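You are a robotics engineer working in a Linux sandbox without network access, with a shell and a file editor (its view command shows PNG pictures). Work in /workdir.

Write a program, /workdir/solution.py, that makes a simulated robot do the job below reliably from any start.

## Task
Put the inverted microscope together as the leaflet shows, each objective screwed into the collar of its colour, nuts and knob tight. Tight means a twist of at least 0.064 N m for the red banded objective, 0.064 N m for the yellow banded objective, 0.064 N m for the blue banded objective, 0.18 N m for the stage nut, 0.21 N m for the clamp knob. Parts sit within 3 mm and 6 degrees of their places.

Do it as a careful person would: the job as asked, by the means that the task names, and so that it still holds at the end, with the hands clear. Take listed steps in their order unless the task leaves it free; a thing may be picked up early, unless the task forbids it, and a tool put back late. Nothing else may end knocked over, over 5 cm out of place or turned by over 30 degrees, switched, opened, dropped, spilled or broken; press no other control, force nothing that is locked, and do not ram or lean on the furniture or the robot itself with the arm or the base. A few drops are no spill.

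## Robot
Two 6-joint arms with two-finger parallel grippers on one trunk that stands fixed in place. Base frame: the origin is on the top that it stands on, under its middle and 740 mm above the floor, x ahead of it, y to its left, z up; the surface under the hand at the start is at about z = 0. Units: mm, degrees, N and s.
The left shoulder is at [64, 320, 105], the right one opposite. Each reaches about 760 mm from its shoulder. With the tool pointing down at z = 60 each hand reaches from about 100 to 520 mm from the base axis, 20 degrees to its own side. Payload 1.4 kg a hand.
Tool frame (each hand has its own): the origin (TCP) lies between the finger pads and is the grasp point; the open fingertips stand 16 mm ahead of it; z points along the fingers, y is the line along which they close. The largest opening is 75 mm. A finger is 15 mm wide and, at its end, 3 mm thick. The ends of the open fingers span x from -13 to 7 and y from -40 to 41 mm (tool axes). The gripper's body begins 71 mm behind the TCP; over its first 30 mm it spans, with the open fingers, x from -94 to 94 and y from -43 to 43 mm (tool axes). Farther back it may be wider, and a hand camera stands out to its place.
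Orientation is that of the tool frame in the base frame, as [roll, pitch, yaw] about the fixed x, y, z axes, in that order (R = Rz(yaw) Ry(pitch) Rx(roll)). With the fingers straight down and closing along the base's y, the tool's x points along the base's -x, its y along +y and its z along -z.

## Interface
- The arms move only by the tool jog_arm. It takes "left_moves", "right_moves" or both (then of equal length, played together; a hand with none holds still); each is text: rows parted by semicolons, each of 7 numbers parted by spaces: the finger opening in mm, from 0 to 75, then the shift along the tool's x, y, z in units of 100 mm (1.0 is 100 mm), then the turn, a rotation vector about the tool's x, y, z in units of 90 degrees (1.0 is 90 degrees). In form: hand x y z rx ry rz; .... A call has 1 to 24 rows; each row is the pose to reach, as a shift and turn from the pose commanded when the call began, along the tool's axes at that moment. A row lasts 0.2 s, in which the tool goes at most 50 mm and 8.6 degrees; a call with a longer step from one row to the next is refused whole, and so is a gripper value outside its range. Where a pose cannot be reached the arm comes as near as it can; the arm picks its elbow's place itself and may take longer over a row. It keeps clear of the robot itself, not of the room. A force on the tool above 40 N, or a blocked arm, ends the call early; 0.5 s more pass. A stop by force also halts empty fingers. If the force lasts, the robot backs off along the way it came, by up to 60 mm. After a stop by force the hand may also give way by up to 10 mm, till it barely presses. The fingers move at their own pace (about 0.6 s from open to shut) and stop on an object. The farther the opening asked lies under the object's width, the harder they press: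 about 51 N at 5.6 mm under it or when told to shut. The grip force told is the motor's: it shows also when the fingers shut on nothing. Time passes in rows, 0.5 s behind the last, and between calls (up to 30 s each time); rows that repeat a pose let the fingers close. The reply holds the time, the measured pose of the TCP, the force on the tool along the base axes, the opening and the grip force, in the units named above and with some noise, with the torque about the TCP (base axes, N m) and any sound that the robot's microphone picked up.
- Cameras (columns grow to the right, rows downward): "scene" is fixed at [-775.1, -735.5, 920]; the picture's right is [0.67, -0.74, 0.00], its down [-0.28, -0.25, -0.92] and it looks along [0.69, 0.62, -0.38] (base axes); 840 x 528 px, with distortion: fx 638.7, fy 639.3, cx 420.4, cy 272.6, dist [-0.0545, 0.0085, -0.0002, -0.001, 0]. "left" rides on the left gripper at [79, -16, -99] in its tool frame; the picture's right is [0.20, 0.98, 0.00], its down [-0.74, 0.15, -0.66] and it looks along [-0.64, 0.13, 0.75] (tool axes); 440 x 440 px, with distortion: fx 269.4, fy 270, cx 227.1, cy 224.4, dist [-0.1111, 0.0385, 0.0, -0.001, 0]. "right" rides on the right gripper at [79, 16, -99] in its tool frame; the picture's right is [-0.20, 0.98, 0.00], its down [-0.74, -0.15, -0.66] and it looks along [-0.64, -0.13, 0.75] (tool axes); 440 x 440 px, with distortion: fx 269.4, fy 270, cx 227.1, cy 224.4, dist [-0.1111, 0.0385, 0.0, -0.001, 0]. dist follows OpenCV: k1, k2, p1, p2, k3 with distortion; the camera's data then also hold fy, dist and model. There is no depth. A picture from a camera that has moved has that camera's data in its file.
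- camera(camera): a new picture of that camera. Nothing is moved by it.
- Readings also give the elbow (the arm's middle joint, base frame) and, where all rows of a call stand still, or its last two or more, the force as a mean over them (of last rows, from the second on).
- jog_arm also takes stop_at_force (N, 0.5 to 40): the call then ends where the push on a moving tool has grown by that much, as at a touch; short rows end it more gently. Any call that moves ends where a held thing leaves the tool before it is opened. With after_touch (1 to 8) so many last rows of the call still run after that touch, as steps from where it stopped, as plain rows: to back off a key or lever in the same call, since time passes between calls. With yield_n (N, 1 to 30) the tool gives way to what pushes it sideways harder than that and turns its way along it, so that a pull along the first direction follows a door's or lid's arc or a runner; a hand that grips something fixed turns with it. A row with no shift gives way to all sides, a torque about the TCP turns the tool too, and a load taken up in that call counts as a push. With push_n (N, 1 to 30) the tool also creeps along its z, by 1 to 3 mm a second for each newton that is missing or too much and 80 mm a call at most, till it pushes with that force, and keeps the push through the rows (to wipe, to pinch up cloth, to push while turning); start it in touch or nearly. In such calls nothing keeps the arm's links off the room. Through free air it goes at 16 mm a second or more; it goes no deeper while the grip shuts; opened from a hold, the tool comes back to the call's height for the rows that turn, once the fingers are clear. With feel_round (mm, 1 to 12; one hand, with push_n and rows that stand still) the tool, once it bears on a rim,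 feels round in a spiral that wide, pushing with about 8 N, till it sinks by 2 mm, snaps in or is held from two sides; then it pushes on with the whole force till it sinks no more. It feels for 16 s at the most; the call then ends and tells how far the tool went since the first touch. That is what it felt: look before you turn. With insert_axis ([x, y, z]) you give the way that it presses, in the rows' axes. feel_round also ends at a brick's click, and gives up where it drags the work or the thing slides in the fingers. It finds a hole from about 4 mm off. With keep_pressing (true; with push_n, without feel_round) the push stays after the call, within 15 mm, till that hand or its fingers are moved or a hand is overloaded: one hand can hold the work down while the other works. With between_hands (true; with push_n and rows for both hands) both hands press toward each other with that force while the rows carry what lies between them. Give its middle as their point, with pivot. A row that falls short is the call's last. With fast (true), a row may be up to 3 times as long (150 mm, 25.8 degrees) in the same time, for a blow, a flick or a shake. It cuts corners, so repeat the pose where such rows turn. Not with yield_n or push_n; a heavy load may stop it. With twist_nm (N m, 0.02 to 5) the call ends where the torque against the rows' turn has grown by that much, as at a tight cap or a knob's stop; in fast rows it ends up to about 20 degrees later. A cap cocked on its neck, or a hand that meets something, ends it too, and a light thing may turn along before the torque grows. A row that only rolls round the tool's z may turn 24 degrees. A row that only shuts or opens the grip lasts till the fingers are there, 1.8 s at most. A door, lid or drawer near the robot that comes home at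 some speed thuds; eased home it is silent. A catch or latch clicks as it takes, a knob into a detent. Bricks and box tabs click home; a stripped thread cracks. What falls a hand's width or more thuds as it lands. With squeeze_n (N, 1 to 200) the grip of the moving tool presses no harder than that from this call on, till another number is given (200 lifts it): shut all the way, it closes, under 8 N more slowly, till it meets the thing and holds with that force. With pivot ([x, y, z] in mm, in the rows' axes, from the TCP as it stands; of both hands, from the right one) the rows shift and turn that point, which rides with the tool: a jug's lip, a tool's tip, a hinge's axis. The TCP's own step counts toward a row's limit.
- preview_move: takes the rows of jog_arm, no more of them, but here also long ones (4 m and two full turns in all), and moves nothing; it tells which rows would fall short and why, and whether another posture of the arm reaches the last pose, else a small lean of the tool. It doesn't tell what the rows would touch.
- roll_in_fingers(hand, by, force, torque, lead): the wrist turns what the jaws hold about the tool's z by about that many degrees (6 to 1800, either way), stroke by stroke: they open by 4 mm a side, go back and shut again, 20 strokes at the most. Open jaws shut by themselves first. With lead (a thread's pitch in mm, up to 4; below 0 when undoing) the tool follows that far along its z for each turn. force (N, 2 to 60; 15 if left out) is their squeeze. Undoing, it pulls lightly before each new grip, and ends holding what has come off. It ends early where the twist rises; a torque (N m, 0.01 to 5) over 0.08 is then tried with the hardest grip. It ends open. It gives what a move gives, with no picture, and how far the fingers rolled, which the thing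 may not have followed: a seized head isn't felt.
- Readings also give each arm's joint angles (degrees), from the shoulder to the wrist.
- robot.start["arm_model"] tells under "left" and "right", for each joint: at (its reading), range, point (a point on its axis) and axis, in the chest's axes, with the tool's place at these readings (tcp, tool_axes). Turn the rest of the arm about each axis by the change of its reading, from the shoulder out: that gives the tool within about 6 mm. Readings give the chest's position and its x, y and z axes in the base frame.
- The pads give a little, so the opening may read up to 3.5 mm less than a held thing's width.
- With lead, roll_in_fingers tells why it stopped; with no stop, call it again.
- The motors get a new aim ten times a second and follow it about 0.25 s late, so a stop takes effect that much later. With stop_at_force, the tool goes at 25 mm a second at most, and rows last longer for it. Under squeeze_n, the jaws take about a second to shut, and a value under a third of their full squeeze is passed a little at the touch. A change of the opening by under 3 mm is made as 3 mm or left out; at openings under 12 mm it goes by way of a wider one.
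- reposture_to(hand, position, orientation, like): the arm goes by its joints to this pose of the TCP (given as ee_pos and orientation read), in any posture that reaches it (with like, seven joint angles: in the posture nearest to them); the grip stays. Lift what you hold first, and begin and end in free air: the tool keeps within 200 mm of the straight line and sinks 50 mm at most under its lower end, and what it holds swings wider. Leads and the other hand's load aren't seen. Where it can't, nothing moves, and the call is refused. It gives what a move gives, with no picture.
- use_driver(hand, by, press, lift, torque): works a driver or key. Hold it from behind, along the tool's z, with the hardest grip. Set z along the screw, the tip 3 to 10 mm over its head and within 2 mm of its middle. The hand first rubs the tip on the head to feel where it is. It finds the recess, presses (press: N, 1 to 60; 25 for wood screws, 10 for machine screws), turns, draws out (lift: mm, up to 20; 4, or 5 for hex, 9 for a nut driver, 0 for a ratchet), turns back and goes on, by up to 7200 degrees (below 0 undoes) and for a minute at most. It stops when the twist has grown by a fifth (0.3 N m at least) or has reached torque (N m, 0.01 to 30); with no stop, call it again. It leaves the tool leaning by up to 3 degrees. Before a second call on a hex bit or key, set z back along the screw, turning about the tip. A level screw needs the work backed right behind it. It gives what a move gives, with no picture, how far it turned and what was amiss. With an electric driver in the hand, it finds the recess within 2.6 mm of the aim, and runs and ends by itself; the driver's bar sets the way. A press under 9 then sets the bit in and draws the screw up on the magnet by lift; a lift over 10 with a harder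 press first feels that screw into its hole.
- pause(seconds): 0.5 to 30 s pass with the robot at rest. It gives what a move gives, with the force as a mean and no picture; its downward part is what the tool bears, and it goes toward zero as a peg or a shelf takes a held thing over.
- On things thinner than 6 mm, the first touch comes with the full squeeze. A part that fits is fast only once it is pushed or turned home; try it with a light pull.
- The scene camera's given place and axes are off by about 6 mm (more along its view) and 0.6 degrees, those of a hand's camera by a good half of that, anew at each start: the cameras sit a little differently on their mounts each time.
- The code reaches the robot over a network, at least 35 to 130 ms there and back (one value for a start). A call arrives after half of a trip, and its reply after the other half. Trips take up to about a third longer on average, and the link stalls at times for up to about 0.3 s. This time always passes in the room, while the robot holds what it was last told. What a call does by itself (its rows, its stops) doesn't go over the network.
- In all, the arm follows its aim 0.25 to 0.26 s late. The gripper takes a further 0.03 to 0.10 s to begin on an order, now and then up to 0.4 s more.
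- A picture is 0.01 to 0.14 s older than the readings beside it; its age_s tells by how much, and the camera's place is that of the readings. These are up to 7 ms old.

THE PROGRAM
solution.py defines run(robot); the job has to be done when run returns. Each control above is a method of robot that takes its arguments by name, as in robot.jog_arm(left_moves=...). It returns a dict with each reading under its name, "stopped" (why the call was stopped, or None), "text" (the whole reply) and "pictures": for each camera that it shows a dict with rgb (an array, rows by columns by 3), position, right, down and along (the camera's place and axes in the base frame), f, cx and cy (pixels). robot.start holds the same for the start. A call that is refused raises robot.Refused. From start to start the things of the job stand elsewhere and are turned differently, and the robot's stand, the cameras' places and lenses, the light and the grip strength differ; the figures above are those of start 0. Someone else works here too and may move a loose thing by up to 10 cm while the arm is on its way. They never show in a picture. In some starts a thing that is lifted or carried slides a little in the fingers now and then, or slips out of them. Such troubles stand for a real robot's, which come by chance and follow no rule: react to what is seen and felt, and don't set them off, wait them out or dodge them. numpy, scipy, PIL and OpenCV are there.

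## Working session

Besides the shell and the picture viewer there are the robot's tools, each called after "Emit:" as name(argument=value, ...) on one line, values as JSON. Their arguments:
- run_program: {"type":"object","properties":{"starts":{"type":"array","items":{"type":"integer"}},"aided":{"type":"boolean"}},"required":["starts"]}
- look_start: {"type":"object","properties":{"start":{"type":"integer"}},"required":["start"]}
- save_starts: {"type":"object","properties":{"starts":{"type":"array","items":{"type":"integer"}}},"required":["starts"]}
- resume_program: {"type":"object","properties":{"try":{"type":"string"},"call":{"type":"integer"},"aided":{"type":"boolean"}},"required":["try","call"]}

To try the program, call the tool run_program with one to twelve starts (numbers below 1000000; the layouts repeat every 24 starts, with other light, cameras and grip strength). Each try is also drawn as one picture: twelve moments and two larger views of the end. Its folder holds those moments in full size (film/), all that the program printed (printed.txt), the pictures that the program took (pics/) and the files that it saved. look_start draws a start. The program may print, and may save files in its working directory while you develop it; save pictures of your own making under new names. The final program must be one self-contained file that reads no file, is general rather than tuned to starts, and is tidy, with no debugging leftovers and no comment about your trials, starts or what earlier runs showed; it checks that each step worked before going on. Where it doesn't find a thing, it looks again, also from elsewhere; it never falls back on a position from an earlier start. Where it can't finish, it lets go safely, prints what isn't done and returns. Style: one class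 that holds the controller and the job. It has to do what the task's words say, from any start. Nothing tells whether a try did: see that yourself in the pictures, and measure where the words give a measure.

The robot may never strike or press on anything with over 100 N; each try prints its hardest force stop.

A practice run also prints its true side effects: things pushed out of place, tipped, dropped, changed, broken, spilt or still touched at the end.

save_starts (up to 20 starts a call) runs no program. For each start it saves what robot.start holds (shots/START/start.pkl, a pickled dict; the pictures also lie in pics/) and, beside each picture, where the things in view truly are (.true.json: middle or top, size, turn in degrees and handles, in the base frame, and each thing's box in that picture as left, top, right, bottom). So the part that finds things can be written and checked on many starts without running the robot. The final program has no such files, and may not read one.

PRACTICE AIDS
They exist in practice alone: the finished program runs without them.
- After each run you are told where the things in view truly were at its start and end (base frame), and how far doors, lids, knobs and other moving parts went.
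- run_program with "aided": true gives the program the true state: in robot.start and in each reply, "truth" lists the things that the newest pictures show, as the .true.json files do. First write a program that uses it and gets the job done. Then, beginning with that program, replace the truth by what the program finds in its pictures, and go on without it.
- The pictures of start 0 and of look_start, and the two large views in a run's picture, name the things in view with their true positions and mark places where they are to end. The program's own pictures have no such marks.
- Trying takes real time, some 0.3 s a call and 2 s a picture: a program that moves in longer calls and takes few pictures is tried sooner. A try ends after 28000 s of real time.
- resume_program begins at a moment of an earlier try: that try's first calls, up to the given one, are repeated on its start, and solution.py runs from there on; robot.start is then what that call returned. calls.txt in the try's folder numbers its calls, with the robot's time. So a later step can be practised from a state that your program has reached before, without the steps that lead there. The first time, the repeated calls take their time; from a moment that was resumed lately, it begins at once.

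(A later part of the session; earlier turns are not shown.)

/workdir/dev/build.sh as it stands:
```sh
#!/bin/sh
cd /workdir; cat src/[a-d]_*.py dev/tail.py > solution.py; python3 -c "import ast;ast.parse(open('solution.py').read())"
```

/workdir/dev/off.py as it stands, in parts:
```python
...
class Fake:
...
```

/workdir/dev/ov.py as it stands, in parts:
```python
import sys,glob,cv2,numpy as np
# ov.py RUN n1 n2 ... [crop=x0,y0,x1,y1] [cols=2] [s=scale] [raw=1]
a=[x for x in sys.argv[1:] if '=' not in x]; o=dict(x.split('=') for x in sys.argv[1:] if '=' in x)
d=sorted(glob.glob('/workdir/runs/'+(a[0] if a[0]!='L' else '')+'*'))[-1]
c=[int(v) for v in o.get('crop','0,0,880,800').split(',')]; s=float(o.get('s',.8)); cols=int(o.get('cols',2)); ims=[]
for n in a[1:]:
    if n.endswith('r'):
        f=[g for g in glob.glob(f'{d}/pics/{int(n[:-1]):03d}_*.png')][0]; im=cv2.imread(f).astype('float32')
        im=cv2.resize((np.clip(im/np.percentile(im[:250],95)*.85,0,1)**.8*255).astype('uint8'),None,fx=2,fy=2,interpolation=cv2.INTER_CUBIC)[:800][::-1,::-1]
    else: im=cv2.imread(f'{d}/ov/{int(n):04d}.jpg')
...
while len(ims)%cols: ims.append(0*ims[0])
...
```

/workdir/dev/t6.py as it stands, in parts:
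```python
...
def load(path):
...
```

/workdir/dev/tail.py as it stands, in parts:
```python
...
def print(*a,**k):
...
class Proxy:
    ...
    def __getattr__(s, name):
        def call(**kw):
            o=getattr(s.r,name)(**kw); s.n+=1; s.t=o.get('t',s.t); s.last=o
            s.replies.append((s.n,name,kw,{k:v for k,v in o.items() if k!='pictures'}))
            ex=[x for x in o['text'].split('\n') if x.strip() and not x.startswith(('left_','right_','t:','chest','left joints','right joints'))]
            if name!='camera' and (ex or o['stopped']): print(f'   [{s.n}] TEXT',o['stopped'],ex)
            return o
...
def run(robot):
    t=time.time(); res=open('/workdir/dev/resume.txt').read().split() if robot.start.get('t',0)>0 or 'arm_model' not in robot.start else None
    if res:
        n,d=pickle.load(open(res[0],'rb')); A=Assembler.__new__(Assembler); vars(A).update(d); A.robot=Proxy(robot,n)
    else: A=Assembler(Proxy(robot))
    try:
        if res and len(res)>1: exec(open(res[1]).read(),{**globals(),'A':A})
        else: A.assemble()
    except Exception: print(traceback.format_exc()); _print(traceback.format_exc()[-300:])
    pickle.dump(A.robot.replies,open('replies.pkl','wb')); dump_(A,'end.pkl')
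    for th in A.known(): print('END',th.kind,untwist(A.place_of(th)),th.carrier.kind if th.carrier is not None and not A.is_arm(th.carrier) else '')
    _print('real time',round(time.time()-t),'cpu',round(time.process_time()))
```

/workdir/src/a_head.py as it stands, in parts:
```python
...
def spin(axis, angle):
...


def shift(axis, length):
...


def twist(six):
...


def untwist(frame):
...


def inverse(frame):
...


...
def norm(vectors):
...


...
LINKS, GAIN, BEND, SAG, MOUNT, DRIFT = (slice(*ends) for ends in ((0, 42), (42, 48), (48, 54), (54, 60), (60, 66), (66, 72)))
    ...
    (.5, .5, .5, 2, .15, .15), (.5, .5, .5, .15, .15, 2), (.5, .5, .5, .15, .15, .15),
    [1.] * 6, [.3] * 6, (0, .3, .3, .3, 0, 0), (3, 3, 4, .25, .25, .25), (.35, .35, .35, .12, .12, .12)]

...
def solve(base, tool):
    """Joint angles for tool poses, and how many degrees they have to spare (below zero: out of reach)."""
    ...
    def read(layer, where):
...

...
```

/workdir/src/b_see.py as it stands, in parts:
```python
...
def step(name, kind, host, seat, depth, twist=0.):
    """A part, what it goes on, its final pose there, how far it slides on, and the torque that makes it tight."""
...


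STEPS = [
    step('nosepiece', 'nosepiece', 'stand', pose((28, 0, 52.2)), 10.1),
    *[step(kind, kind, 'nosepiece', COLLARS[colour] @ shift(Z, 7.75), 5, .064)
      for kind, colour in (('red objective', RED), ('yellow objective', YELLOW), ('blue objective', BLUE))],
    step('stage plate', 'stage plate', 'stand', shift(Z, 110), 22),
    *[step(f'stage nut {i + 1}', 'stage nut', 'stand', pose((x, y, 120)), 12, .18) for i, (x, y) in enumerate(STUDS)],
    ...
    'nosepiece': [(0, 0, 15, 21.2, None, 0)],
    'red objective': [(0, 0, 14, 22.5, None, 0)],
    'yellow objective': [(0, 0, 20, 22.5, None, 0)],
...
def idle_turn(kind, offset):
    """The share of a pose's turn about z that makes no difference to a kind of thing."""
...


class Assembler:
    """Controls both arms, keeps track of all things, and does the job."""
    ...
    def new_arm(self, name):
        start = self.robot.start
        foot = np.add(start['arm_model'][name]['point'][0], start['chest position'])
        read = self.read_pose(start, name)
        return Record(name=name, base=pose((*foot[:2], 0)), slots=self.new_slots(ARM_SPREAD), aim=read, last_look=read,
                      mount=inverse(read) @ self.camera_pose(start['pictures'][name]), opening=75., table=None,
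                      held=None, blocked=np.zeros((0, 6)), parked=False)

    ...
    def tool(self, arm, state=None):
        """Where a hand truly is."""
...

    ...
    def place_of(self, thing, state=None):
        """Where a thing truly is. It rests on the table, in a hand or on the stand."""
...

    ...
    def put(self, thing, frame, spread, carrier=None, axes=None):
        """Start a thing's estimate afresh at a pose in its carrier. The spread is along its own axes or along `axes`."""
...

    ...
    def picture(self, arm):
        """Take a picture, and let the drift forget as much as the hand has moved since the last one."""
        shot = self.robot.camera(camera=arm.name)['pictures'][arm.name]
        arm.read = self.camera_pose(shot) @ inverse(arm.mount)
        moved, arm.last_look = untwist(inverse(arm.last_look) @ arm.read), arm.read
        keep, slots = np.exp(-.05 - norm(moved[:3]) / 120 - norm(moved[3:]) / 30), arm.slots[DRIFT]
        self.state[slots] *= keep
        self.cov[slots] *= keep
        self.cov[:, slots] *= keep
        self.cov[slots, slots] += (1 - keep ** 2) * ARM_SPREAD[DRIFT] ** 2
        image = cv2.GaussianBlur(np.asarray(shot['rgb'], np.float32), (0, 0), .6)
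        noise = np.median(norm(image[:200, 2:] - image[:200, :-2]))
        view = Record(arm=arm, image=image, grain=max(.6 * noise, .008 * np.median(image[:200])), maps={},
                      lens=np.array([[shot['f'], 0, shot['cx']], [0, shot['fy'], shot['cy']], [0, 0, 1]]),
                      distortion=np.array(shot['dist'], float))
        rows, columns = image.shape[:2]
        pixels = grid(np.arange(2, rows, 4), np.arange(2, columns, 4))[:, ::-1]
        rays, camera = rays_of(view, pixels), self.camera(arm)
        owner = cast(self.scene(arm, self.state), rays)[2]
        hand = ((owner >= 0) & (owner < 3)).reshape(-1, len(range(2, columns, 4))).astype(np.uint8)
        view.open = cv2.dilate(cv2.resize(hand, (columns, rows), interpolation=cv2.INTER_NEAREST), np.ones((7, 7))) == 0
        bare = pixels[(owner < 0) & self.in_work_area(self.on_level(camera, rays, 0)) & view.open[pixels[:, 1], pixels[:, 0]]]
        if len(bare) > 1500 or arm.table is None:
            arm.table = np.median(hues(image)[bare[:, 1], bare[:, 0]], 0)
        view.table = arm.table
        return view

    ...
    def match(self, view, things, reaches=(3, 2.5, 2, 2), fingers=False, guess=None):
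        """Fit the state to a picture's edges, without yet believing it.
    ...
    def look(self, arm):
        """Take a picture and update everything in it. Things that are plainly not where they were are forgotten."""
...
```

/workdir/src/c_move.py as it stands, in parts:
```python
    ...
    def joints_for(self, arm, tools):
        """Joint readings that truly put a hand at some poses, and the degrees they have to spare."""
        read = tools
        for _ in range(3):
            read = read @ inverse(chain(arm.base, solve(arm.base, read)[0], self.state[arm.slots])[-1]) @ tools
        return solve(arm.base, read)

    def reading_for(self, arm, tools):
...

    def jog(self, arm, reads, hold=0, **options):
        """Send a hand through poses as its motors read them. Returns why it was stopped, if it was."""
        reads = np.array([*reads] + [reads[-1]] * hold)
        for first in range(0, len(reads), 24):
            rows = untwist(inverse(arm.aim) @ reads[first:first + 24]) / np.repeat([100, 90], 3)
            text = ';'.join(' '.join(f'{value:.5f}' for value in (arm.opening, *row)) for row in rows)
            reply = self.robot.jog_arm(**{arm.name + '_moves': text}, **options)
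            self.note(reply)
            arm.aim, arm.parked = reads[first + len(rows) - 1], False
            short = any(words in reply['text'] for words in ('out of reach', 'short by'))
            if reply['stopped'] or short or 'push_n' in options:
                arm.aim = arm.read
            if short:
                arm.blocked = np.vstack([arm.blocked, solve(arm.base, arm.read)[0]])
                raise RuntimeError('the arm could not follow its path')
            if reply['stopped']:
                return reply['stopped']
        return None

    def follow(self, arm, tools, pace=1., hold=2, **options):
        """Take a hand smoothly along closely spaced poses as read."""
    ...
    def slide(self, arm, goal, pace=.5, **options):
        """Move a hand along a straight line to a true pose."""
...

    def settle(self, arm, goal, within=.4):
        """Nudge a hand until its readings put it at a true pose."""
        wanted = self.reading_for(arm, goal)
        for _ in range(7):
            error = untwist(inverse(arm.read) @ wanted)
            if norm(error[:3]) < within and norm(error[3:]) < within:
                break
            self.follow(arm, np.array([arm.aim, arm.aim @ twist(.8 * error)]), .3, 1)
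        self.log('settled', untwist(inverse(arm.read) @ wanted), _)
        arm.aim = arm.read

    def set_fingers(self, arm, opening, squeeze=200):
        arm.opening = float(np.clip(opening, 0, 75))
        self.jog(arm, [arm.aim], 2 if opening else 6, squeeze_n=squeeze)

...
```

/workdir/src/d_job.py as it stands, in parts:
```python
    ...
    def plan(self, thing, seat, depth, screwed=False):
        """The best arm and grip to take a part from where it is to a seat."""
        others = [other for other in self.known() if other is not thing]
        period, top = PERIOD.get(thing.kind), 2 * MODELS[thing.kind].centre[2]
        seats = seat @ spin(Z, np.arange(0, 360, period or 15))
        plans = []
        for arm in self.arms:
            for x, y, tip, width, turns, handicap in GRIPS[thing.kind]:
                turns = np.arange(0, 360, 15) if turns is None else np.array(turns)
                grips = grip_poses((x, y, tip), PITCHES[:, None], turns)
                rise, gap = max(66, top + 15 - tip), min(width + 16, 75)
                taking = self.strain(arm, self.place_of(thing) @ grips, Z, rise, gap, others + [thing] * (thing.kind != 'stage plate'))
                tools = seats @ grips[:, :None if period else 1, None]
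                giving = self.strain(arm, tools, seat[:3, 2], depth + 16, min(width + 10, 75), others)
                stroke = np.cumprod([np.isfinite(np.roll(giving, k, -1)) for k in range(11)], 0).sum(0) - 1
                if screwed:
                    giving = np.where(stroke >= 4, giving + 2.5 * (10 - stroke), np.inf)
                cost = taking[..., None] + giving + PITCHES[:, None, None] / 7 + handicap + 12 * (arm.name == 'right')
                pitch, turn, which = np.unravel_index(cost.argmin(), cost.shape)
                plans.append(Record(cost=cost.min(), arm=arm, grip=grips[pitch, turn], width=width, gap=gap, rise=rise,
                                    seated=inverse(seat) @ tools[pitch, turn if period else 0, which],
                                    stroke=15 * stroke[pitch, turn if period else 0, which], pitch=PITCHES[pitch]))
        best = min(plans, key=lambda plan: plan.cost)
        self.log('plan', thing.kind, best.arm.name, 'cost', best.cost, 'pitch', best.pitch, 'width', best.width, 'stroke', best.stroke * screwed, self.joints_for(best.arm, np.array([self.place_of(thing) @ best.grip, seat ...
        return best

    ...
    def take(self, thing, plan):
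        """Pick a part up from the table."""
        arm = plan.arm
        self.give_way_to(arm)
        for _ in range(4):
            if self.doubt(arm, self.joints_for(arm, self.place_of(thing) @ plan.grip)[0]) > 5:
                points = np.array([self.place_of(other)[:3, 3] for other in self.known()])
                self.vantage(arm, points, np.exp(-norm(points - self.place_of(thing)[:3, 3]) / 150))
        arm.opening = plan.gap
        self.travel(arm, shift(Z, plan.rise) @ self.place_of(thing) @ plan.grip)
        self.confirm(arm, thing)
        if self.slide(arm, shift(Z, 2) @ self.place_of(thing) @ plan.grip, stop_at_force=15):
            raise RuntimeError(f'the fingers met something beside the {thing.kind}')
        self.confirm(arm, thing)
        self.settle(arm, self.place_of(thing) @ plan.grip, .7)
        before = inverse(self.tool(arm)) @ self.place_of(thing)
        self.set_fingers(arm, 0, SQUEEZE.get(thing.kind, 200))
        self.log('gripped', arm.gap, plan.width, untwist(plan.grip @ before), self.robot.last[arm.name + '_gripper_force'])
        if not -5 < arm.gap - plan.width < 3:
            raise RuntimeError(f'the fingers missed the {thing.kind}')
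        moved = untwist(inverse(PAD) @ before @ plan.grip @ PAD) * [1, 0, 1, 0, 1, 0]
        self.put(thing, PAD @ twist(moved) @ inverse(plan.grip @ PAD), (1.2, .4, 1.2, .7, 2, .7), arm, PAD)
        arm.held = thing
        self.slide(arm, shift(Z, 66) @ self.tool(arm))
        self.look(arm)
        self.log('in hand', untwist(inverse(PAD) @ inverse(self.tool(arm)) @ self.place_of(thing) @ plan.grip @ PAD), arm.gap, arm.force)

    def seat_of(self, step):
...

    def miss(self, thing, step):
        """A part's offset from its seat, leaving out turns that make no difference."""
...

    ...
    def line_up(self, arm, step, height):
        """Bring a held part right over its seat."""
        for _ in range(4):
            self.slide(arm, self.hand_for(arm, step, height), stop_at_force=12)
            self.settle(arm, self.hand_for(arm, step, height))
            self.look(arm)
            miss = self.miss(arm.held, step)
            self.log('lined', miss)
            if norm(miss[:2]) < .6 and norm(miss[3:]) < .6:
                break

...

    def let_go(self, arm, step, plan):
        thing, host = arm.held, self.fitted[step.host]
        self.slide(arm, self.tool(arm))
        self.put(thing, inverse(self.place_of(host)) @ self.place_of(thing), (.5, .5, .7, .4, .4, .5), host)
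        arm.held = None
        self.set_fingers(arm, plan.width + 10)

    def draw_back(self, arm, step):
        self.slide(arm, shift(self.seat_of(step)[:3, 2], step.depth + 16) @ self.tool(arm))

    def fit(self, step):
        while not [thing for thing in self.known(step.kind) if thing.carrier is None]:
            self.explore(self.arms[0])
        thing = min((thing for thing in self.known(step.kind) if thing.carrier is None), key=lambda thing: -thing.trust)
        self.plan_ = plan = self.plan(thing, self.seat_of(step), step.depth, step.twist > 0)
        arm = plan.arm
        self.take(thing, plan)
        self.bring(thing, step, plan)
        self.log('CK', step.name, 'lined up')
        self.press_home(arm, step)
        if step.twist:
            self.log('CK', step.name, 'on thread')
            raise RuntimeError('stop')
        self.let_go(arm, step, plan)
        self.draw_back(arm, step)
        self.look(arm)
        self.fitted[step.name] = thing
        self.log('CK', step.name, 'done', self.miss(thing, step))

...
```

Emit:
resume_program(try="009_start0", call=97)

```text
start 0: the program ran to its end; ended at 273 s after 57 calls; force stops 0; side effects: im lens red is still touched; picture: runs/010_start0/film.png
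truly, at the start (base frame, mm): microscope stand middle [330.0, 290.0, 66.0], turned -82.0 degrees; nosepiece middle [195.0, 531.0, 13.0], turned -90.0 degrees; stage plate middle [195.0, 22.0, 5.0], turned -100.0 degrees; dish ring middle [379.0, 525.0, 9.0], turned -89.0 degrees; culture dish middle [370.0, -114.0, 7.0], turned -116.0 degrees; lamp pillar middle [320.0, -25.0, 91.0], turned -54.0 degrees; lamp arm middle [468.0, -80.0, 11.0], turned -101.0 degrees; condenser middle [492.0, 531.0, 24.0], turned -72.0 degrees; light filter middle [197.0, -142.0, 7.0], turned -65.0 degrees; lamp housing middle [477.0, 617.0, 25.0], turned -86.0 degrees; eyepiece middle [267.0, 634.0, 27.0], turned -112.0 degrees; eyecup middle [380.0, 619.0, 10.0], turned -108.0 degrees; eyepiece middle [536.0, 681.0, 27.0], turned -124.0 degrees; eyecup middle [424.0, 692.0, 10.0], turned -65.0 degrees; red banded objective middle [107.0, 511.0, 17.0], turned -103.0 degrees; yellow banded objective middle [216.0, 670.0, 20.0], turned -78.0 degrees
truly, at the end (base frame, mm): microscope stand middle [330.0, 290.0, 66.0], turned -82.0 degrees; nosepiece middle [335.0, 254.0, 65.0], turned -81.0 degrees; stage plate middle [195.0, 22.0, 5.0], turned -100.0 degrees; culture dish middle [370.0, -114.0, 7.0], turned -116.0 degrees; lamp pillar middle [320.0, -25.0, 91.0], turned -54.0 degrees; lamp arm middle [468.0, -80.0, 11.0], turned -101.0 degrees; condenser middle [492.0, 531.0, 24.0], turned -72.0 degrees; light filter middle [197.0, -142.0, 7.0], turned -65.0 degrees; lamp housing middle [477.0, 617.0, 25.0], turned -86.0 degrees; eyepiece middle [218.0, 601.0, 27.0], turned -115.0 degrees; eyepiece middle [536.0, 681.0, 27.0], turned -124.0 degrees; red banded objective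 middle [331.0, 281.0, 79.0], turned 128.0 degrees; yellow banded objective middle [216.0, 670.0, 20.0], turned -78.0 degrees; stage nut middle [357.0, 46.0, 7.0], turned -80.0 degrees; clamp knob middle [315.0, 695.0, 8.0], turned -70.0 degrees; leaflet middle [588.0, 271.0, 133.0], turned -91.0 degrees
bals(),'A':A})
                           ~~~~^^^^^^^^^^^^^^^^^^^^^^^^^^^^^^^^^^^^^^^^^
  File "<string>", line 3, in <module>
  File "solution.py", line 1317, in assemble
    self.fit(step)
    ~~~~~~~~^^^^^^
  File "solution.py", line 1303, in fit
    raise RuntimeError('stop')
RuntimeError: stop

real time 62 cpu 5
```

```bash
cd /workdir && dev/L; ls runs; tail -2 $(ls -d runs/* | tail -1)/calls.txt
```

```text
[101 206s] look left 579/661 s9 {'stand': 0.85, 'nosepiece': 0.68}
[101 206s] CK done [-0.26 0.44 -0.77 0.23 0.16 -0.]
[101 206s] plan red objective left cost 33.61 pitch 7 width 22.5 stroke 60 [[77. -5. 130. 49. -1. 3.] [-7. 4. 108. 65. -6. 47.]]
[101 206s] travel left [[-9. 1. 106. 66. 8. -45.] [17. -19. 107. 68. 5. -30.] [76. -9. 118. 65. -1. 2.]] 29 [19.26 40.04]
[104 212s] look left 128/145 s4 {'red objective': 0.72, 'blue objective': 0.78, 'clamp knob': 0.78, 'eyecup': 0.79}
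[106 216s] look left 79/95 s1 {'red objective': 0.69, 'blue objective': 0.73}
[113 224s] settled [0.7 0.49 -0.58 -0.04 0. -0.08] 6
[114 226s] gripped 21.1 22.5 [-0.72 -0.57 0.49 0. 0.03 0.08] 51.2
[116 228s] look left 165/196 s2 {'red objective': 0.72, 'yellow objective': 0.69, 'blue objective': 0.77, 'clamp knob': 0.72, 'eyecup': 0.79}
[116 228s] in hand [1. 0.15 -0.51 0.2 0.55 -0.02] 21.1 [-0.2 -0.4 -1.8]
[116 228s] travel left [[77. -8. 118. 64. -1. 2.] [21. -13. 104. 64. -5. 36.] [-7. 3. 104. 69. -7. 47.]] 27 [23.38 9.53]
[119 236s] look left 653/713 s19 {'stand': 0.88, 'nosepiece': 0.76, 'red objective': 0.74, 'stage plate': 0.8, 'stage nut': 0.45, 'lamp pillar': 0.79, 'lamp arm': 0.79}
[125 244s] settled [0.09 0.01 0.08 -0.05 0.03 -0.04] 5
[126 244s] look left 594/652 s6 {'stand': 0.89, 'nosepiece': 0.74, 'red objective': 0.72, 'stage plate': 0.77, 'stage nut': 0.47, 'lamp pillar': 0.69, 'lamp arm': 0.7}
[126 244s] lined [-0.26 0.76 8.13 -0.01 0.34 0.]
[134 253s] settled [-0.36 0.36 0.04 0.1 0.04 -0.12] 6
[135 253s] look left 571/649 s17 {'stand': 0.87, 'nosepiece': 0.72, 'red objective': 0.73, 'stage plate': 0.77, 'stage nut': 0.48, 'lamp pillar': 0.69, 'lamp arm': 0.63}
[135 253s] lined [0.23 1.01 8.02 -0.21 0.13 -0.]
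[143 262s] settled [-0.16 0.54 -0.32 -0.18 -0.11 -0.12] 6
[144 262s] look left 580/653 s36 {'stand': 0.88, 'nosepiece': 0.74, 'red objective': 0.74, 'stage plate': 0.79, 'stage nut': 0.5, 'lamp pillar': 0.67}
[144 262s] lined [0.49 1.39 7.84 0.19 0.08 0.]
[152 271s] settled [-0.37 -0.33 0.24 0. 0.02 -0.28] 6
[153 271s] look left 580/648 s25 {'stand': 0.87, 'nosepiece': 0.74, 'red objective': 0.74, 'stage plate': 0.78, 'lamp pillar': 0.68}
[153 271s] lined [0.25 0.77 8.22 -0.08 0.02 0.]
[153 271s] CK red objective lined up
 [154] TEXT stopped in row 3 (left hand): the force on the tool changed by as much as was asked; the commanded pose now lies on the row's line, as far along as the tool got ["stopped in row 3 (left hand): the force on the tool cha
[154 273s] pressed [0.22 0.41 2.82 -0.34 0.04 0.] [-2. -0.7 -0.7]
[154 273s] CK red objective on thread
Traceback (most recent call last):
 File "solution.py", line 1365, in run
 if res and len(res)>1: exec(open(res[1]).read(),{**globals(),'A':A})
 ~~~~^^^^^^^^^^^^^^^^^^^^^^^^^^^^^^^^^^^^^^^^^
 File "<string>", line 3, in <module>
 File "solution.py", line 1317, in assemble
 self.fit(step)
 ~~~~~~~~^^^^^^
 File "solution.py", line 1303, in fit
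 raise RuntimeError('stop')
RuntimeError: stop

002_start1
003_start0
004_start0
005_start0
006_start0
007_start0
008_start0
009_start0
010_start0
153 271.1 s camera
154 272.8 s jog_arm
```

```bash
cd /workdir && cat >> dev/off.py <<'E'
import json,glob,copy
def rundir(r): return sorted(glob.glob(f'/workdir/runs/{r}*'))[-1]
def shot(r,n):
    f=glob.glob(f'{rundir(r)}/pics/{n:03d}_*.png')[0]; d=json.load(open(f[:-4]+'.json')); d['rgb']=cv2.imread(f)[:,:,::-1]; return {'pictures':{f.split('_')[-1][:-4]:d}}
def restore(path):
    n,d=pickle.load(open(path,'rb')); A=Assembler.__new__(Assembler); vars(A).update(d); A.robot=Fake(None); return A
def _log(A,*w):
    if VERB[0]: print(*[round(float(x),2) if isinstance(x,(float,np.floating)) else x for x in w if not isinstance(x,Record)])
VERB=[1]; Assembler.log=_log
E
ls runs/010_start0/pics | head -30 | tr '\n' ' '; cat > dev/t9.py <<'E'
from off import *
A=restore('runs/010_start0/ck/153.pkl'); arm=A.arms[0]; st=A.fitted['stand']; s0,c0=A.state.copy(),A.cov.copy()
for n in (119,126,135,144,153):
    A.state,A.cov=s0.copy(),c0*0; A.robot.next=shot('010',n); v=A.picture(arm); sl=arm.slots[DRIFT]; A.state[sl]=0; A.cov[sl,sl]=4
    f=A.match(v,[st],(3,2,2,2,2,2)); q=solve(arm.base,arm.read)[0]
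    A.state,A.cov=f.state,c0*0
    out=[]
    for th in (A.fitted['nosepiece'],arm.held):
        A.cov[th.slots,th.slots]=[4,4,4,.01,.01,.01]; g=A.match(v,[th],(3,2,2,2)); out.append((inverse(A.place_of(st))@A.place_of(th,g.state))[:3,3] if th.carrier is not arm else (inverse(A.tool(arm))@A.place_of(th,g.state))[:3,3])
    print(n,A.robot.next['pictures']['left']['age_s'],q,'read',arm.read[:3,3],'drift',f.state[sl],np.sqrt(np.diag(f.cov)[sl]),*out)
E
python3 dev/t9.py
```

```text
121_left.json 121_left.png 126_left.json 126_left.png 129_left.json 129_left.png 131_left.json 131_left.png 142_left.json 142_left.png 146_left.json 146_left.png 153_left.json 153_left.png 163_left.json 163_left.png 173_left.json 173_left.png 182_left.json 182_left.png Traceback (most recent call last):
  File "/workdir/dev/t9.py", line 4, in <module>
    A.state,A.cov=s0.copy(),c0*0; A.robot.next=shot('010',n); v=A.picture(arm); sl=arm.slots[DRIFT]; A.state[sl]=0; A.cov[sl,sl]=4
                                               ~~~~^^^^^^^^^
  File "/workdir/dev/off.py", line 26, in shot
    f=glob.glob(f'{rundir(r)}/pics/{n:03d}_*.png')[0]; d=json.load(open(f[:-4]+'.json')); d['rgb']=cv2.imread(f)[:,:,::-1]; return {'pictures':{f.split('_')[-1][:-4]:d}}
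      ~~~~~~~~~~~~~~~~~~~~~~~~~~~~~~~~~~~~~~~~~~~~^^^
IndexError: list index out of range
```

```bash
cd /workdir && ls runs/009_start0/pics | grep png | tail -8 | tr '\n' ' '; python3 - <<'E'
s=open('/workdir/dev/off.py').read()
s=s.replace("f=glob.glob(f'{rundir(r)}/pics/{n:03d}_*.png')[0];","f=picfile(r,n);")
s=s.replace("def shot(r,n):","""import functools
@functools.cache
def replies(r): return pickle.load(open(rundir(r)+'/replies.pkl','rb'))
def picfile(r,n):
    cams=[x[0] for x in replies(r) if x[1]=='camera']; fs=sorted(glob.glob(f'{rundir(r)}/pics/*.png'),key=lambda f:int(f.split('/')[-1].split('_')[0]))
    return fs[len(fs)-len(cams)+cams.index(n)]
def shot(r,n):""")
open('/workdir/dev/off.py','w').write(s)
s=open('/workdir/dev/ov.py').read()
s=s.replace("f=[g for g in glob.glob(f'{d}/pics/{int(n[:-1]):03d}_*.png')][0];","from off import picfile; f=picfile(d.split('/')[-1],int(n[:-1]));")
open('/workdir/dev/ov.py','w').write(s)
E
python3 dev/t9.py
```

```text
079_left.png 082_left.png 084_left.png 086_left.png 094_left.png 099_left.png 109_left.png 120_left.png 119 0.041 [ -6.6    2.79 103.61  69.26  -6.86  46.44] read [332.42 280.31 112.96] drift [ 0.43  0.28  0.1  -0.08 -0.08 -0.15] [0.05 0.09 0.06 0.05 0.05 0.04] [28.35  0.18 51.58] [ 4.28 -0.05 28.35]
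126 0.04 [ -6.9    3.38 106.56  66.25  -6.54  46.3 ] read [331.56 279.81  97.46] drift [ 0.09  0.18  0.27  0.04 -0.07 -0.13] [0.06 0.09 0.06 0.05 0.05 0.04] [28.39  0.28 51.46] [ 4.32 -0.17 28.15]
135 0.029 [ -7.03   3.26 106.74  66.19  -6.21  46.46] read [331.18 280.35  97.34] drift [-0.29  0.08  0.51  0.04 -0.    0.  ] [0.06 0.09 0.06 0.05 0.05 0.04] [28.4   0.29 51.51] [ 4.37 -0.18 28.08]
144 0.028 [ -7.17   3.68 106.42  66.57  -6.16  46.41] read [330.91 279.81  96.87] drift [ 0.31  0.57  0.18 -0.02 -0.09 -0.16] [0.06 0.09 0.06 0.05 0.05 0.04] [28.36  0.22 51.63] [ 4.34 -0.17 28.13]
153 0.044 [ -7.2    3.67 106.35  66.52  -6.03  46.67] read [331.66 280.09  97.23] drift [-0.19 -0.02  0.42 -0.09 -0.06 -0.03] [0.06 0.09 0.06 0.05 0.05 0.04] [28.48  0.25 51.43] [ 4.36 -0.19 28.09]
```

```bash
cd /workdir && sed -i 's/np.exp(-.05 - norm(moved\[:3\]) \/ 120/np.exp(-.5 - norm(moved[:3]) \/ 120/' src/b_see.py && sed -i 's/(.35, .35, .35, .12, .12, .12)\]/(.4, .4, .4, .13, .13, .13)]/' src/a_head.py && cat > dev/x.py <<'E'
arm=A.arms[0]; st=STEPS[1]; th=arm.held; plan=A.plan_
top=inverse(A.seat_of(st))@A.tool(arm); h0=A.miss(th,st)[2]
A.put(th, inverse(A.place_of(A.fitted[st.host])) @ A.place_of(th), (.3, .3, .7, .4, .4, .5), A.fitted[st.host]); arm.held=None
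def arc(a,b,dz): return A.reading_for(arm,A.seat_of(st)@shift(Z,dz)@spin(Z,np.linspace(a,b,12))@top)
def rel(): 
    T=inverse(A.seat_of(st))@A.tool(arm)@inverse(top); return untwist(T)
dz=0
for k in range(22):
    w=arc(0,-60,dz-1); w[0]=arm.aim
    s=A.follow(arm,w,1,2,twist_nm=.08)
    A.log('turned',rel(),arm.force,arm.torque,arm.gap)
    a=rel()[5]
    A.set_fingers(arm,31)
    w=arc(a,0,dz); w[0]=arm.aim; A.follow(arm,w,1,2)
    if k%2==1 or s:
        A.cov[th.slots[2],th.slots[2]]+=1; A.look(arm); m=A.miss(th,st); dz=m[2]-h0; A.log('   miss',k,m)
    A.set_fingers(arm,0,25)
    if s and m[2]<.7: break
E
sed -i "s/print(f'   \[{s.n}\] TEXT',o\['stopped'\],ex)/print(f'   [{s.n}] TEXT',ex or o['stopped'])/; s/_print(traceback.format_exc()\[-300:\])/_print(traceback.format_exc()[-120:])/; s/print(traceback.format_exc());/print(traceback.format_exc()[-900:]);/" dev/tail.py
echo "/workdir/runs/010_start0/ck/154.pkl /workdir/dev/x.py" > dev/resume.txt; dev/build.sh
```

```text
(no output)
```

Emit:
resume_program(try="010_start0", call=154)

```text
start 0: the program ran to its end; ended at 506 s after 96 calls; force stops 0; side effects: im lens red is still touched; picture: runs/011_start0/film.png
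truly, at the start (base frame, mm): microscope stand middle [330.0, 290.0, 66.0], turned -82.0 degrees; nosepiece middle [195.0, 531.0, 13.0], turned -90.0 degrees; stage plate middle [195.0, 22.0, 5.0], turned -100.0 degrees; dish ring middle [379.0, 525.0, 9.0], turned -89.0 degrees; culture dish middle [370.0, -114.0, 7.0], turned -116.0 degrees; lamp pillar middle [320.0, -25.0, 91.0], turned -54.0 degrees; lamp arm middle [468.0, -80.0, 11.0], turned -101.0 degrees; condenser middle [492.0, 531.0, 24.0], turned -72.0 degrees; light filter middle [197.0, -142.0, 7.0], turned -65.0 degrees; lamp housing middle [477.0, 617.0, 25.0], turned -86.0 degrees; eyepiece middle [267.0, 634.0, 27.0], turned -112.0 degrees; eyecup middle [380.0, 619.0, 10.0], turned -108.0 degrees; eyepiece middle [536.0, 681.0, 27.0], turned -124.0 degrees; eyecup middle [424.0, 692.0, 10.0], turned -65.0 degrees; red banded objective middle [107.0, 511.0, 17.0], turned -103.0 degrees; yellow banded objective middle [216.0, 670.0, 20.0], turned -78.0 degrees
truly, at the end (base frame, mm): microscope stand middle [330.0, 290.0, 66.0], turned -82.0 degrees; nosepiece middle [335.0, 254.0, 65.0], turned -81.0 degrees; stage plate middle [195.0, 22.0, 5.0], turned -100.0 degrees; culture dish middle [370.0, -114.0, 7.0], turned -116.0 degrees; lamp pillar middle [320.0, -25.0, 91.0], turned -54.0 degrees; lamp arm middle [468.0, -80.0, 11.0], turned -101.0 degrees; condenser middle [492.0, 531.0, 24.0], turned -72.0 degrees; light filter middle [197.0, -142.0, 7.0], turned -65.0 degrees; lamp housing middle [477.0, 617.0, 25.0], turned -86.0 degrees; eyepiece middle [218.0, 601.0, 27.0], turned -115.0 degrees; eyepiece middle [536.0, 681.0, 27.0], turned -124.0 degrees; red banded objective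 middle [331.0, 281.0, 77.0], turned 128.0 degrees; yellow banded objective middle [216.0, 670.0, 20.0], turned -78.0 degrees; stage nut middle [357.0, 46.0, 7.0], turned -80.0 degrees; clamp knob middle [315.0, 695.0, 8.0], turned -70.0 degrees; leaflet middle [588.0, 271.0, 133.0], turned -91.0 degrees
real time 188 cpu 5
```

```bash
cd /workdir && W=300 dev/L | grep -v ' look '
```

```text
[155 276s] turned [0.09 -0.91 -0.25 0.19 -0.09 -59.38] [-0.2 0.3 2.8] [0.01 -0.03 0.03] 21.1
[159 288s] turned [-0.14 -0.7 -0.55 0.11 0.01 -59.66] [2.2 -0.3 1.4] [0. 0.03 0.06] 21.1
[162 292s] miss 1 [0.26 0.26 2.71 -0.12 0.28 -0.]
[164 300s] turned [-0.34 0.25 0.17 0.45 0.17 -59.27] [1.7 -0.5 3.3] [-0.01 -0.05 0.02] 21.4
[168 311s] turned [-0.19 -1.15 -0.71 0.35 0.06 -59.56] [1. -1.4 -0.1] [0.02 0.05 0.03] 21.4
[171 316s] miss 3 [0.19 0.15 3.16 0.11 0.44 -0.]
[173 323s] turned [-0.32 -0.33 -0.55 0.16 0.06 -59.6] [-1.2 -0.7 0.7] [0.01 -0.04 0.05] 21.4
[177 334s] turned [-0.19 0.35 -0.15 0.36 0.06 -59.53] [0.4 0.4 2.4] [0.02 0.01 0.06] 21.4
[180 339s] miss 5 [0.21 0.26 2.14 0.18 0.48 -0.]
[182 346s] turned [-0.37 -0.43 -0.17 0.14 -0.2 -59.61] [2.6 1.2 4.4] [-0.05 0.11 0.05] 21.4
[186 357s] turned [0.16 -0.32 -0.6 0.36 0.1 -59.45] [1.4 -0.4 4.3] [-0.08 -0.06 0.06] 21.4
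[189 362s] miss 7 [0.22 0.29 2.15 0.22 0.49 -0.]
[191 369s] turned [-0.56 -0.81 -1.17 0.39 -0.13 -59.5] [0.4 -0.5 0.3] [0.01 -0.02 0.07] 21.1
[195 381s] turned [-0.41 -1. -1.28 0.4 -0.04 -59.7] [1.7 0. 0.8] [0. 0.07 0.03] 21.4
[198 386s] miss 9 [0.21 0.27 2.63 0.31 0.52 -0.]
[200 393s] turned [-0.04 -0.17 -0.94 0.29 0.1 -59.32] [1.9 -1. 4.1] [0.03 0.02 0.02] 21.4
[204 404s] turned [0.07 -0.18 -0.74 0.3 0.1 -59.52] [2. -0.3 3.] [-0.08 0.06 0.04] 21.4
[207 409s] miss 11 [0.23 0.28 1.85 0.28 0.53 0.]
[209 415s] turned [0.08 0.16 -0.46 0.29 0.01 -59.45] [1.9 -1.1 7.6] [-0.08 0.08 0.05] 21.4
[213 427s] turned [0.47 -0.94 -1.95 0.4 0.01 -59.56] [2.6 -0.1 0.8] [-0.05 0.01 0.02] 21.1
[216 432s] miss 13 [0.2 0.26 2.1 0.32 0.57 0.]
[218 439s] turned [-0.98 -0.77 -1.01 0.27 0.06 -59.37] [1.5 0.4 3.] [-0.1 0.03 0.05] 21.4
[222 450s] turned [-0.41 -0.99 -1.3 0.27 -0.15 -59.57] [-1.5 0.9 0.9] [-0.01 0.01 0.02] 21.4
[225 455s] miss 15 [0.19 0.24 1.96 0.36 0.59 0.]
[227 462s] turned [-0.35 -0.27 -0.46 0.53 0.13 -59.48] [1. -0.1 4.4] [-0.04 -0.04 0.06] 21.4
[231 474s] turned [-0.34 -0.68 -1.64 0.12 0.04 -59.62] [2.6 -0.7 1.3] [-0.01 0.06 0.01] 21.4
[234 478s] miss 17 [0.17 0.22 1.63 0.38 0.6 -0.]
 [236] TEXT ['stopped in row 7 (left hand): the torque grew by the amount asked; the commanded pose is now the measured one']
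[236 485s] turned [-0.92 -0.83 -1.46 0.2 0.5 -30.65] [-1.4 0.1 -0.2] [0.02 0. -0.03] 21.4
[239 488s] miss 18 [0.18 0.23 1.22 0.36 0.6 -0.]
 [241] TEXT ['stopped in row 3 (left hand): the torque grew by the amount asked; the commanded pose is now the measured one']
[241 493s] turned [-1.54 -0.67 -1.74 -0.13 0.16 -4.35] [-2.2 1.1 -0.7] [0. 0.02 -0.07] 21.1
[244 496s] miss 19 [0.18 0.26 0.88 0.33 0.61 -0.]
 [246] TEXT ['stopped in row 4 (left hand): the torque grew by the amount asked; the commanded pose is now the measured one']
[246 500s] turned [-0.49 0.95 -1.94 0.26 0.03 -4.21] [-2.8 0.5 0.3] [-0.07 -0.1 -0.03] 21.4
[249 503s] miss 20 [0.17 0.25 0.46 0.32 0.63 0.]
```

```bash
cd /workdir && cat > dev/x.py <<'E'
arm=A.arms[0]; st=STEPS[1]; th=[t for t in A.things if t.kind==st.kind][0]
A.set_fingers(arm,0,200)
top=inverse(A.seat_of(st))@A.tool(arm)
def rel(): return untwist(inverse(A.seat_of(st))@A.tool(arm)@inverse(top))
for a in list(range(0,-16,-1))+list(range(-16,-56,-3)):
    A.jog(arm,[A.reading_for(arm,A.seat_of(st)@spin(Z,a)@top)],2)
    A.log(a,rel(),arm.force,arm.torque,arm.gap)
E
echo "/workdir/runs/011_start0/end.pkl /workdir/dev/x.py" > dev/resume.txt; tail -1 runs/011_start0/calls.txt
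```

```text
250 505.6 s jog_arm
```

Emit:
resume_program(try="011_start0", call=250)

```text
start 0: the program ran to its end; ended at 545 s after 31 calls; force stops 0; side effects: im lens red is still touched; picture: runs/012_start0/film.png
truly, at the start (base frame, mm): microscope stand middle [330.0, 290.0, 66.0], turned -82.0 degrees; nosepiece middle [195.0, 531.0, 13.0], turned -90.0 degrees; stage plate middle [195.0, 22.0, 5.0], turned -100.0 degrees; dish ring middle [379.0, 525.0, 9.0], turned -89.0 degrees; culture dish middle [370.0, -114.0, 7.0], turned -116.0 degrees; lamp pillar middle [320.0, -25.0, 91.0], turned -54.0 degrees; lamp arm middle [468.0, -80.0, 11.0], turned -101.0 degrees; condenser middle [492.0, 531.0, 24.0], turned -72.0 degrees; light filter middle [197.0, -142.0, 7.0], turned -65.0 degrees; lamp housing middle [477.0, 617.0, 25.0], turned -86.0 degrees; eyepiece middle [267.0, 634.0, 27.0], turned -112.0 degrees; eyecup middle [380.0, 619.0, 10.0], turned -108.0 degrees; eyepiece middle [536.0, 681.0, 27.0], turned -124.0 degrees; eyecup middle [424.0, 692.0, 10.0], turned -65.0 degrees; red banded objective middle [107.0, 511.0, 17.0], turned -103.0 degrees; yellow banded objective middle [216.0, 670.0, 20.0], turned -78.0 degrees
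truly, at the end (base frame, mm): microscope stand middle [330.0, 290.0, 66.0], turned -82.0 degrees; nosepiece middle [335.0, 253.0, 65.0], turned -85.0 degrees; stage plate middle [195.0, 22.0, 5.0], turned -100.0 degrees; culture dish middle [370.0, -114.0, 7.0], turned -116.0 degrees; lamp pillar middle [320.0, -25.0, 91.0], turned -54.0 degrees; lamp arm middle [468.0, -80.0, 11.0], turned -101.0 degrees; condenser middle [492.0, 531.0, 24.0], turned -72.0 degrees; light filter middle [197.0, -142.0, 7.0], turned -65.0 degrees; lamp housing middle [477.0, 617.0, 25.0], turned -86.0 degrees; eyepiece middle [218.0, 601.0, 27.0], turned -115.0 degrees; eyepiece middle [536.0, 681.0, 27.0], turned -124.0 degrees; red banded objective middle [333.0, 281.0, 77.0], turned 124.0 degrees; yellow banded objective middle [216.0, 670.0, 20.0], turned -78.0 degrees; stage nut middle [357.0, 46.0, 7.0], turned -80.0 degrees; clamp knob middle [315.0, 695.0, 8.0], turned -70.0 degrees; leaflet middle [588.0, 271.0, 133.0], turned -91.0 degrees
real time 43 cpu 1
```

```bash
cd /workdir && W=300 dev/L | grep -v ' look '
```

```text
[252 509s] 0 [-0.05 -0.12 -0. -0.05 0.09 -0.] [-2.4 -1. 0.] [0.06 -0.01 -0.03] 21.1
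[253 510s] -1 [-0.23 -0.24 0.01 -0.13 0.03 -0.59] [-0.2 -0.2 1.1] [-0.04 0.05 0.04] 21.1
[254 512s] -2 [-0.13 -0.32 0. -0.03 0.27 -1.22] [0.7 -1.4 2.2] [0.02 0.09 0.04] 21.1
[255 513s] -3 [-1.08 -0.52 0.22 -0.06 0.12 -2.2] [-1.3 -0.6 0.] [-0.05 0.06 0.] 21.1
[256 514s] -4 [-1.28 -1.05 0.23 -0.13 0.27 -3.4] [0.9 -1.3 1.9] [-0.02 0.11 0.04] 21.1
[257 515s] -5 [-1.07 -1.42 0.15 -0.2 0.21 -4.09] [0.6 -0.6 1.5] [-0.05 0.08 0.09] 21.1
[258 516s] -6 [-1.41 -1.5 0.15 -0.24 0.29 -4.49] [2.6 -0.6 3.3] [-0.08 0.15 0.21] 21.1
[259 518s] -7 [-1.53 -1.65 0.16 -0.36 0.32 -5.08] [3. -0.4 3.1] [-0.1 0.13 0.31] 21.1
[260 519s] -8 [-1.56 -1.62 0.16 -0.29 0.43 -5.89] [2.8 0.4 2.1] [-0.12 0.11 0.33] 21.1
[261 520s] -9 [-1.48 -1.47 0.07 -0.36 0.37 -6.88] [2.2 -0.7 5.] [-0.13 0.14 0.29] 21.1
[262 522s] -10 [-0.98 -1.41 0.17 -0.29 0.47 -8.] [0.3 -0.8 2.7] [-0.05 0.06 0.26] 21.1
[263 523s] -11 [-0.96 -1.32 -0.02 -0.3 0.53 -9.2] [-0.3 0. 2.5] [-0.05 0.04 0.29] 21.1
[264 524s] -12 [-0.95 -1.3 0.2 -0.43 0.35 -10.07] [2.3 0.3 1.7] [-0.12 0.1 0.21] 21.1
[265 525s] -13 [-0.85 -1.23 0.31 -0.45 0.42 -11.07] [3.2 0.9 2.2] [-0.14 0.14 0.25] 21.1
[266 526s] -14 [-0.7 -1.29 0.33 -0.52 0.36 -12.05] [3.2 1. 2.7] [-0.12 0.16 0.27] 21.1
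[267 528s] -15 [-0.48 -1.27 0.23 -0.41 0.38 -12.77] [-1. -1. -0.1] [0.01 0.06 0.28] 21.1
[268 529s] -16 [-0.53 -1.21 0.34 -0.48 0.33 -13.65] [2.9 0.7 1.] [-0.1 0.07 0.33] 20.8
[269 530s] -19 [-0.28 -1.26 0.36 -0.46 0.37 -16.25] [2.2 0.6 2.1] [-0.15 0.18 0.43] 21.1
[270 532s] -22 [-0.27 -1.43 0.27 -0.34 0.44 -18.77] [1.4 0. 0.] [-0.07 0.06 0.46] 21.1
[271 533s] -25 [-0.44 -1.41 0.31 -0.46 0.32 -21.84] [2.4 0.1 1.6] [-0.06 0.12 0.47] 21.1
[272 534s] -28 [0.05 -1.38 0.36 -0.54 0.1 -25.61] [-0.4 -0.6 -0.6] [-0.07 0.08 0.39] 21.1
[273 535s] -31 [0.15 -1.37 0.38 -0.37 0.07 -28.72] [-0.7 0.8 -0.2] [-0.04 0.08 0.31] 21.1
[274 536s] -34 [-0.35 -1.39 0.11 -0.2 0.02 -32.04] [-0.1 0.1 0.4] [-0.01 0.03 0.27] 21.1
[275 538s] -37 [-0.04 -1.5 0.12 -0.26 0.14 -35.13] [-1. 0.5 0.8] [-0.04 0. 0.22] 21.1
[276 539s] -40 [0.02 -1.63 0.14 -0.2 0.09 -37.52] [3.3 -0.1 1.9] [-0.01 0.12 0.39] 20.8
[277 540s] -43 [-0.19 -1.82 0.17 -0.55 0.09 -40.07] [3.4 0.7 1.9] [-0.13 0.18 0.45] 21.1
[278 542s] -46 [-0.03 -1.7 0.07 -0.39 0.16 -42.68] [4. -0.8 1.2] [0. 0.12 0.5] 21.1
[279 543s] -49 [-0.06 -1.68 0.08 -0.2 0.21 -46.2] [1.7 0.5 -0.5] [-0.04 0.12 0.48] 21.1
[280 544s] -52 [-0.17 -1.65 0.32 -0.61 0.02 -49.62] [3.5 0. -0.8] [-0.04 0.09 0.34] 21.1
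[281 545s] -55 [-0.67 -1.49 0.23 -0.42 -0.01 -52.73] [2.2 0.4 1.3] [-0.08 0.09 0.31] 21.1
```

```bash
cd /workdir && python3 - <<'E'
s=open('src/c_move.py').read()
s=s.replace('''        reads = np.array([*reads] + [reads[-1]] * hold)
''','''        reads = np.array([arm.aim] * (arm.opening != arm.opened) + [*reads] + [reads[-1]] * hold)
        arm.opened = arm.opening
''')
s=s.replace('''        self.jog(arm, [arm.aim], 2 if opening else 6, squeeze_n=squeeze)''','''        self.jog(arm, [arm.aim], 0 if opening else 2, squeeze_n=squeeze)''')
s=s.replace("def settle(self, arm, goal, within=.4):","def settle(self, arm, goal, within=.6):").replace("for _ in range(7):\n            error","for _ in range(3):\n            error")
s=s.replace("self.follow(arm, np.array([arm.aim, arm.aim @ twist(.8 * error)]), .3, 1)","self.follow(arm, np.array([arm.aim, arm.aim @ twist(.8 * error)]), .5, 1)")
open('src/c_move.py','w').write(s)
s=open('src/b_see.py').read()
s=s.replace("opening=75., table=None,","opening=75., opened=75.,\n                      table=None,").replace("table=None,\n                      held","table=None, held")
s=s.replace("'red objective': [(0, 0, 14, 22.5","'red objective': [(0, 0, 18.6, 22.5")
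open('src/b_see.py','w').write(s)
s=open('src/d_job.py').read()
s=s.replace("for k in range(11)], 0)","for k in range(13)], 0)").replace("2.5 * (10 - stroke)","2.5 * (12 - stroke)")
s=s.replace("if norm(miss[:2]) < .6 and norm(miss[3:]) < .6:","if norm(miss[:2]) < .9 and norm(miss[3:]) < .8:").replace("        for _ in range(4):\n            self.slide(arm, self.hand_for","        for _ in range(3):\n            self.slide(arm, self.hand_for")
s=s.replace("self.settle(arm, self.place_of(thing) @ plan.grip, .7)","self.settle(arm, self.place_of(thing) @ plan.grip, .9)")
a=s.index("    def let_go"); b=s.index("    def draw_back")
s=s[:a]+'''    def hand_over(self, arm, step):
        """From now on the held part belongs to what it sits on."""
        thing, host = arm.held, self.fitted[step.host]
        self.put(thing, inverse(self.place_of(host)) @ self.place_of(thing), (.5, .5, .7, .4, .4, .5), host)
        arm.held = None

    def let_go(self, arm, plan):
        self.slide(arm, self.tool(arm), hold=0)
        self.set_fingers(arm, plan.width + 10)

    def screw(self, arm, thing, step, plan):
        """Turn a part home, stroke by stroke, until the wrist measures well over the torque that makes it tight."""
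        height = self.miss(thing, step)[2]
        start = shift(Z, -height) @ inverse(self.seat_of(step)) @ self.tool(arm)

        def sweep(begin, end, drop, **options):
            turns = np.linspace(begin, end, 3 + int(abs(end - begin) / 6))
            way = self.reading_for(arm, self.seat_of(step) @ shift(Z, height - drop) @ spin(Z, -turns) @ start)
            stopped = self.follow(arm, np.array([arm.aim, *way[1:]]), **options)
            offset = inverse(self.seat_of(step)) @ self.tool(arm) @ inverse(start)
            return stopped, (60 - idle_turn(step.kind, offset)) % 360 - 60

        for count in range(60):
            arm.opening = plan.width - 4
            stopped, turned = sweep(0, plan.stroke - 12, 1, pace=1.2, hold=0, twist_nm=.6 * step.twist + .05)
            self.log('stroke', count, turned, height, (inverse(self.seat_of(step)) @ self.tool(arm) @ inverse(start))[:3, 3], arm.force, arm.torque, arm.gap)
            if stopped:
                arm.opening = 0
                for angle in np.arange(turned + 2, min(turned + 24, plan.stroke), 2):
                    turned = sweep(angle - 2, angle, 0, hold=2)[1]
                    self.log('   tighten', turned, arm.torque)
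                    if arm.torque[2] > 1.5 * step.twist + .08:
                        return
            height = max(height - .75 * turned / 360, 0)
            arm.opening = plan.width + 10
            sweep(turned, 0, 0, pace=2.4, hold=1, fast=True)
            self.log('  back', (inverse(self.seat_of(step)) @ self.tool(arm) @ inverse(start))[:3, 3], arm.force, arm.torque, arm.gap)
            if count % 3 == 1:
                self.cov[thing.slots[2], thing.slots[2]] += 4
                self.look(arm)
                height = self.miss(thing, step)[2]
                self.log('  seen', self.miss(thing, step))
        raise RuntimeError(f'the {step.name} does not come tight')

'''+s[b:]
s=s.replace('''        if step.twist:
            self.log('CK', step.name, 'on thread')
            raise RuntimeError('stop')
        self.let_go(arm, step, plan)
        self.draw_back(arm, step)
        self.look(arm)
''','''        if self.miss(thing, step)[2] > (step.depth - 1 if step.twist else 2):
            self.look(arm)
            self.log('CK', step.name, 'stuck', self.miss(thing, step))
            raise RuntimeError('stop')
        self.hand_over(arm, step)
        if step.twist:
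            self.log('CK', step.name, 'on thread')
            self.screw(arm, thing, step, plan)
            self.cov[thing.slots[2], thing.slots[2]] += 4
        self.let_go(arm, plan)
        self.draw_back(arm, step)
        self.look(arm)
''')
open('src/d_job.py','w').write(s)
s=open('dev/tail.py').read()
s=s.replace("A.robot=Proxy(robot,n)\n","A.robot=Proxy(robot,n)\n    if res: [vars(a).setdefault('opened',a.opening) for a in A.arms]\n")
s=s.replace("    else: A=Assembler(Proxy(robot))","    if not res: A=Assembler(Proxy(robot))")
open('dev/tail.py','w').write(s)
E
echo "/workdir/runs/010_start0/ck/101.pkl" > dev/resume.txt; dev/build.sh
```

```text
(no output)
```

Emit:
resume_program(try="010_start0", call=101)

```text
start 0: the program ran to its end; ended at 360 s after 78 calls; force stops 0; side effects: im lens yellow is still touched; picture: runs/013_start0/film.png
truly, at the start (base frame, mm): microscope stand middle [330.0, 290.0, 66.0], turned -82.0 degrees; nosepiece middle [195.0, 531.0, 13.0], turned -90.0 degrees; stage plate middle [195.0, 22.0, 5.0], turned -100.0 degrees; dish ring middle [379.0, 525.0, 9.0], turned -89.0 degrees; culture dish middle [370.0, -114.0, 7.0], turned -116.0 degrees; lamp pillar middle [320.0, -25.0, 91.0], turned -54.0 degrees; lamp arm middle [468.0, -80.0, 11.0], turned -101.0 degrees; condenser middle [492.0, 531.0, 24.0], turned -72.0 degrees; light filter middle [197.0, -142.0, 7.0], turned -65.0 degrees; lamp housing middle [477.0, 617.0, 25.0], turned -86.0 degrees; eyepiece middle [267.0, 634.0, 27.0], turned -112.0 degrees; eyecup middle [380.0, 619.0, 10.0], turned -108.0 degrees; eyepiece middle [536.0, 681.0, 27.0], turned -124.0 degrees; eyecup middle [424.0, 692.0, 10.0], turned -65.0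 degrees; red banded objective middle [107.0, 511.0, 17.0], turned -103.0 degrees; yellow banded objective middle [216.0, 670.0, 20.0], turned -78.0 degrees
truly, at the end (base frame, mm): microscope stand middle [330.0, 290.0, 66.0], turned -82.0 degrees; nosepiece middle [335.0, 253.0, 65.0], turned -84.0 degrees; stage plate middle [195.0, 22.0, 5.0], turned -100.0 degrees; lamp pillar middle [320.0, -25.0, 91.0], turned -54.0 degrees; lamp arm middle [468.0, -80.0, 11.0], turned -101.0 degrees; condenser middle [492.0, 531.0, 24.0], turned -72.0 degrees; light filter middle [197.0, -142.0, 7.0], turned -65.0 degrees; lamp housing middle [477.0, 617.0, 25.0], turned -86.0 degrees; eyepiece middle [218.0, 601.0, 27.0], turned -115.0 degrees; eyepiece middle [536.0, 681.0, 27.0], turned -124.0 degrees; red banded objective middle [332.0, 281.0, 77.0], turned -97.0 degrees; yellow banded objective middle [356.0, 243.0, 85.0], turned -145.0 degrees; stage nut middle [357.0, 46.0, 7.0], turned -80.0 degrees; clamp knob middle [315.0, 695.0, 8.0], turned -70.0 degrees; leaflet middle [588.0, 271.0, 133.0], turned -91.0 degrees; tube cap middle [272.0, -679.0, 227.0], turned -22.0 degrees
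.fit(step)
    ~~~~~~~~^^^^^^
  File "solution.py", line 1342, in fit
    raise RuntimeError('stop')
RuntimeError: stop

real time 131 cpu 10
```

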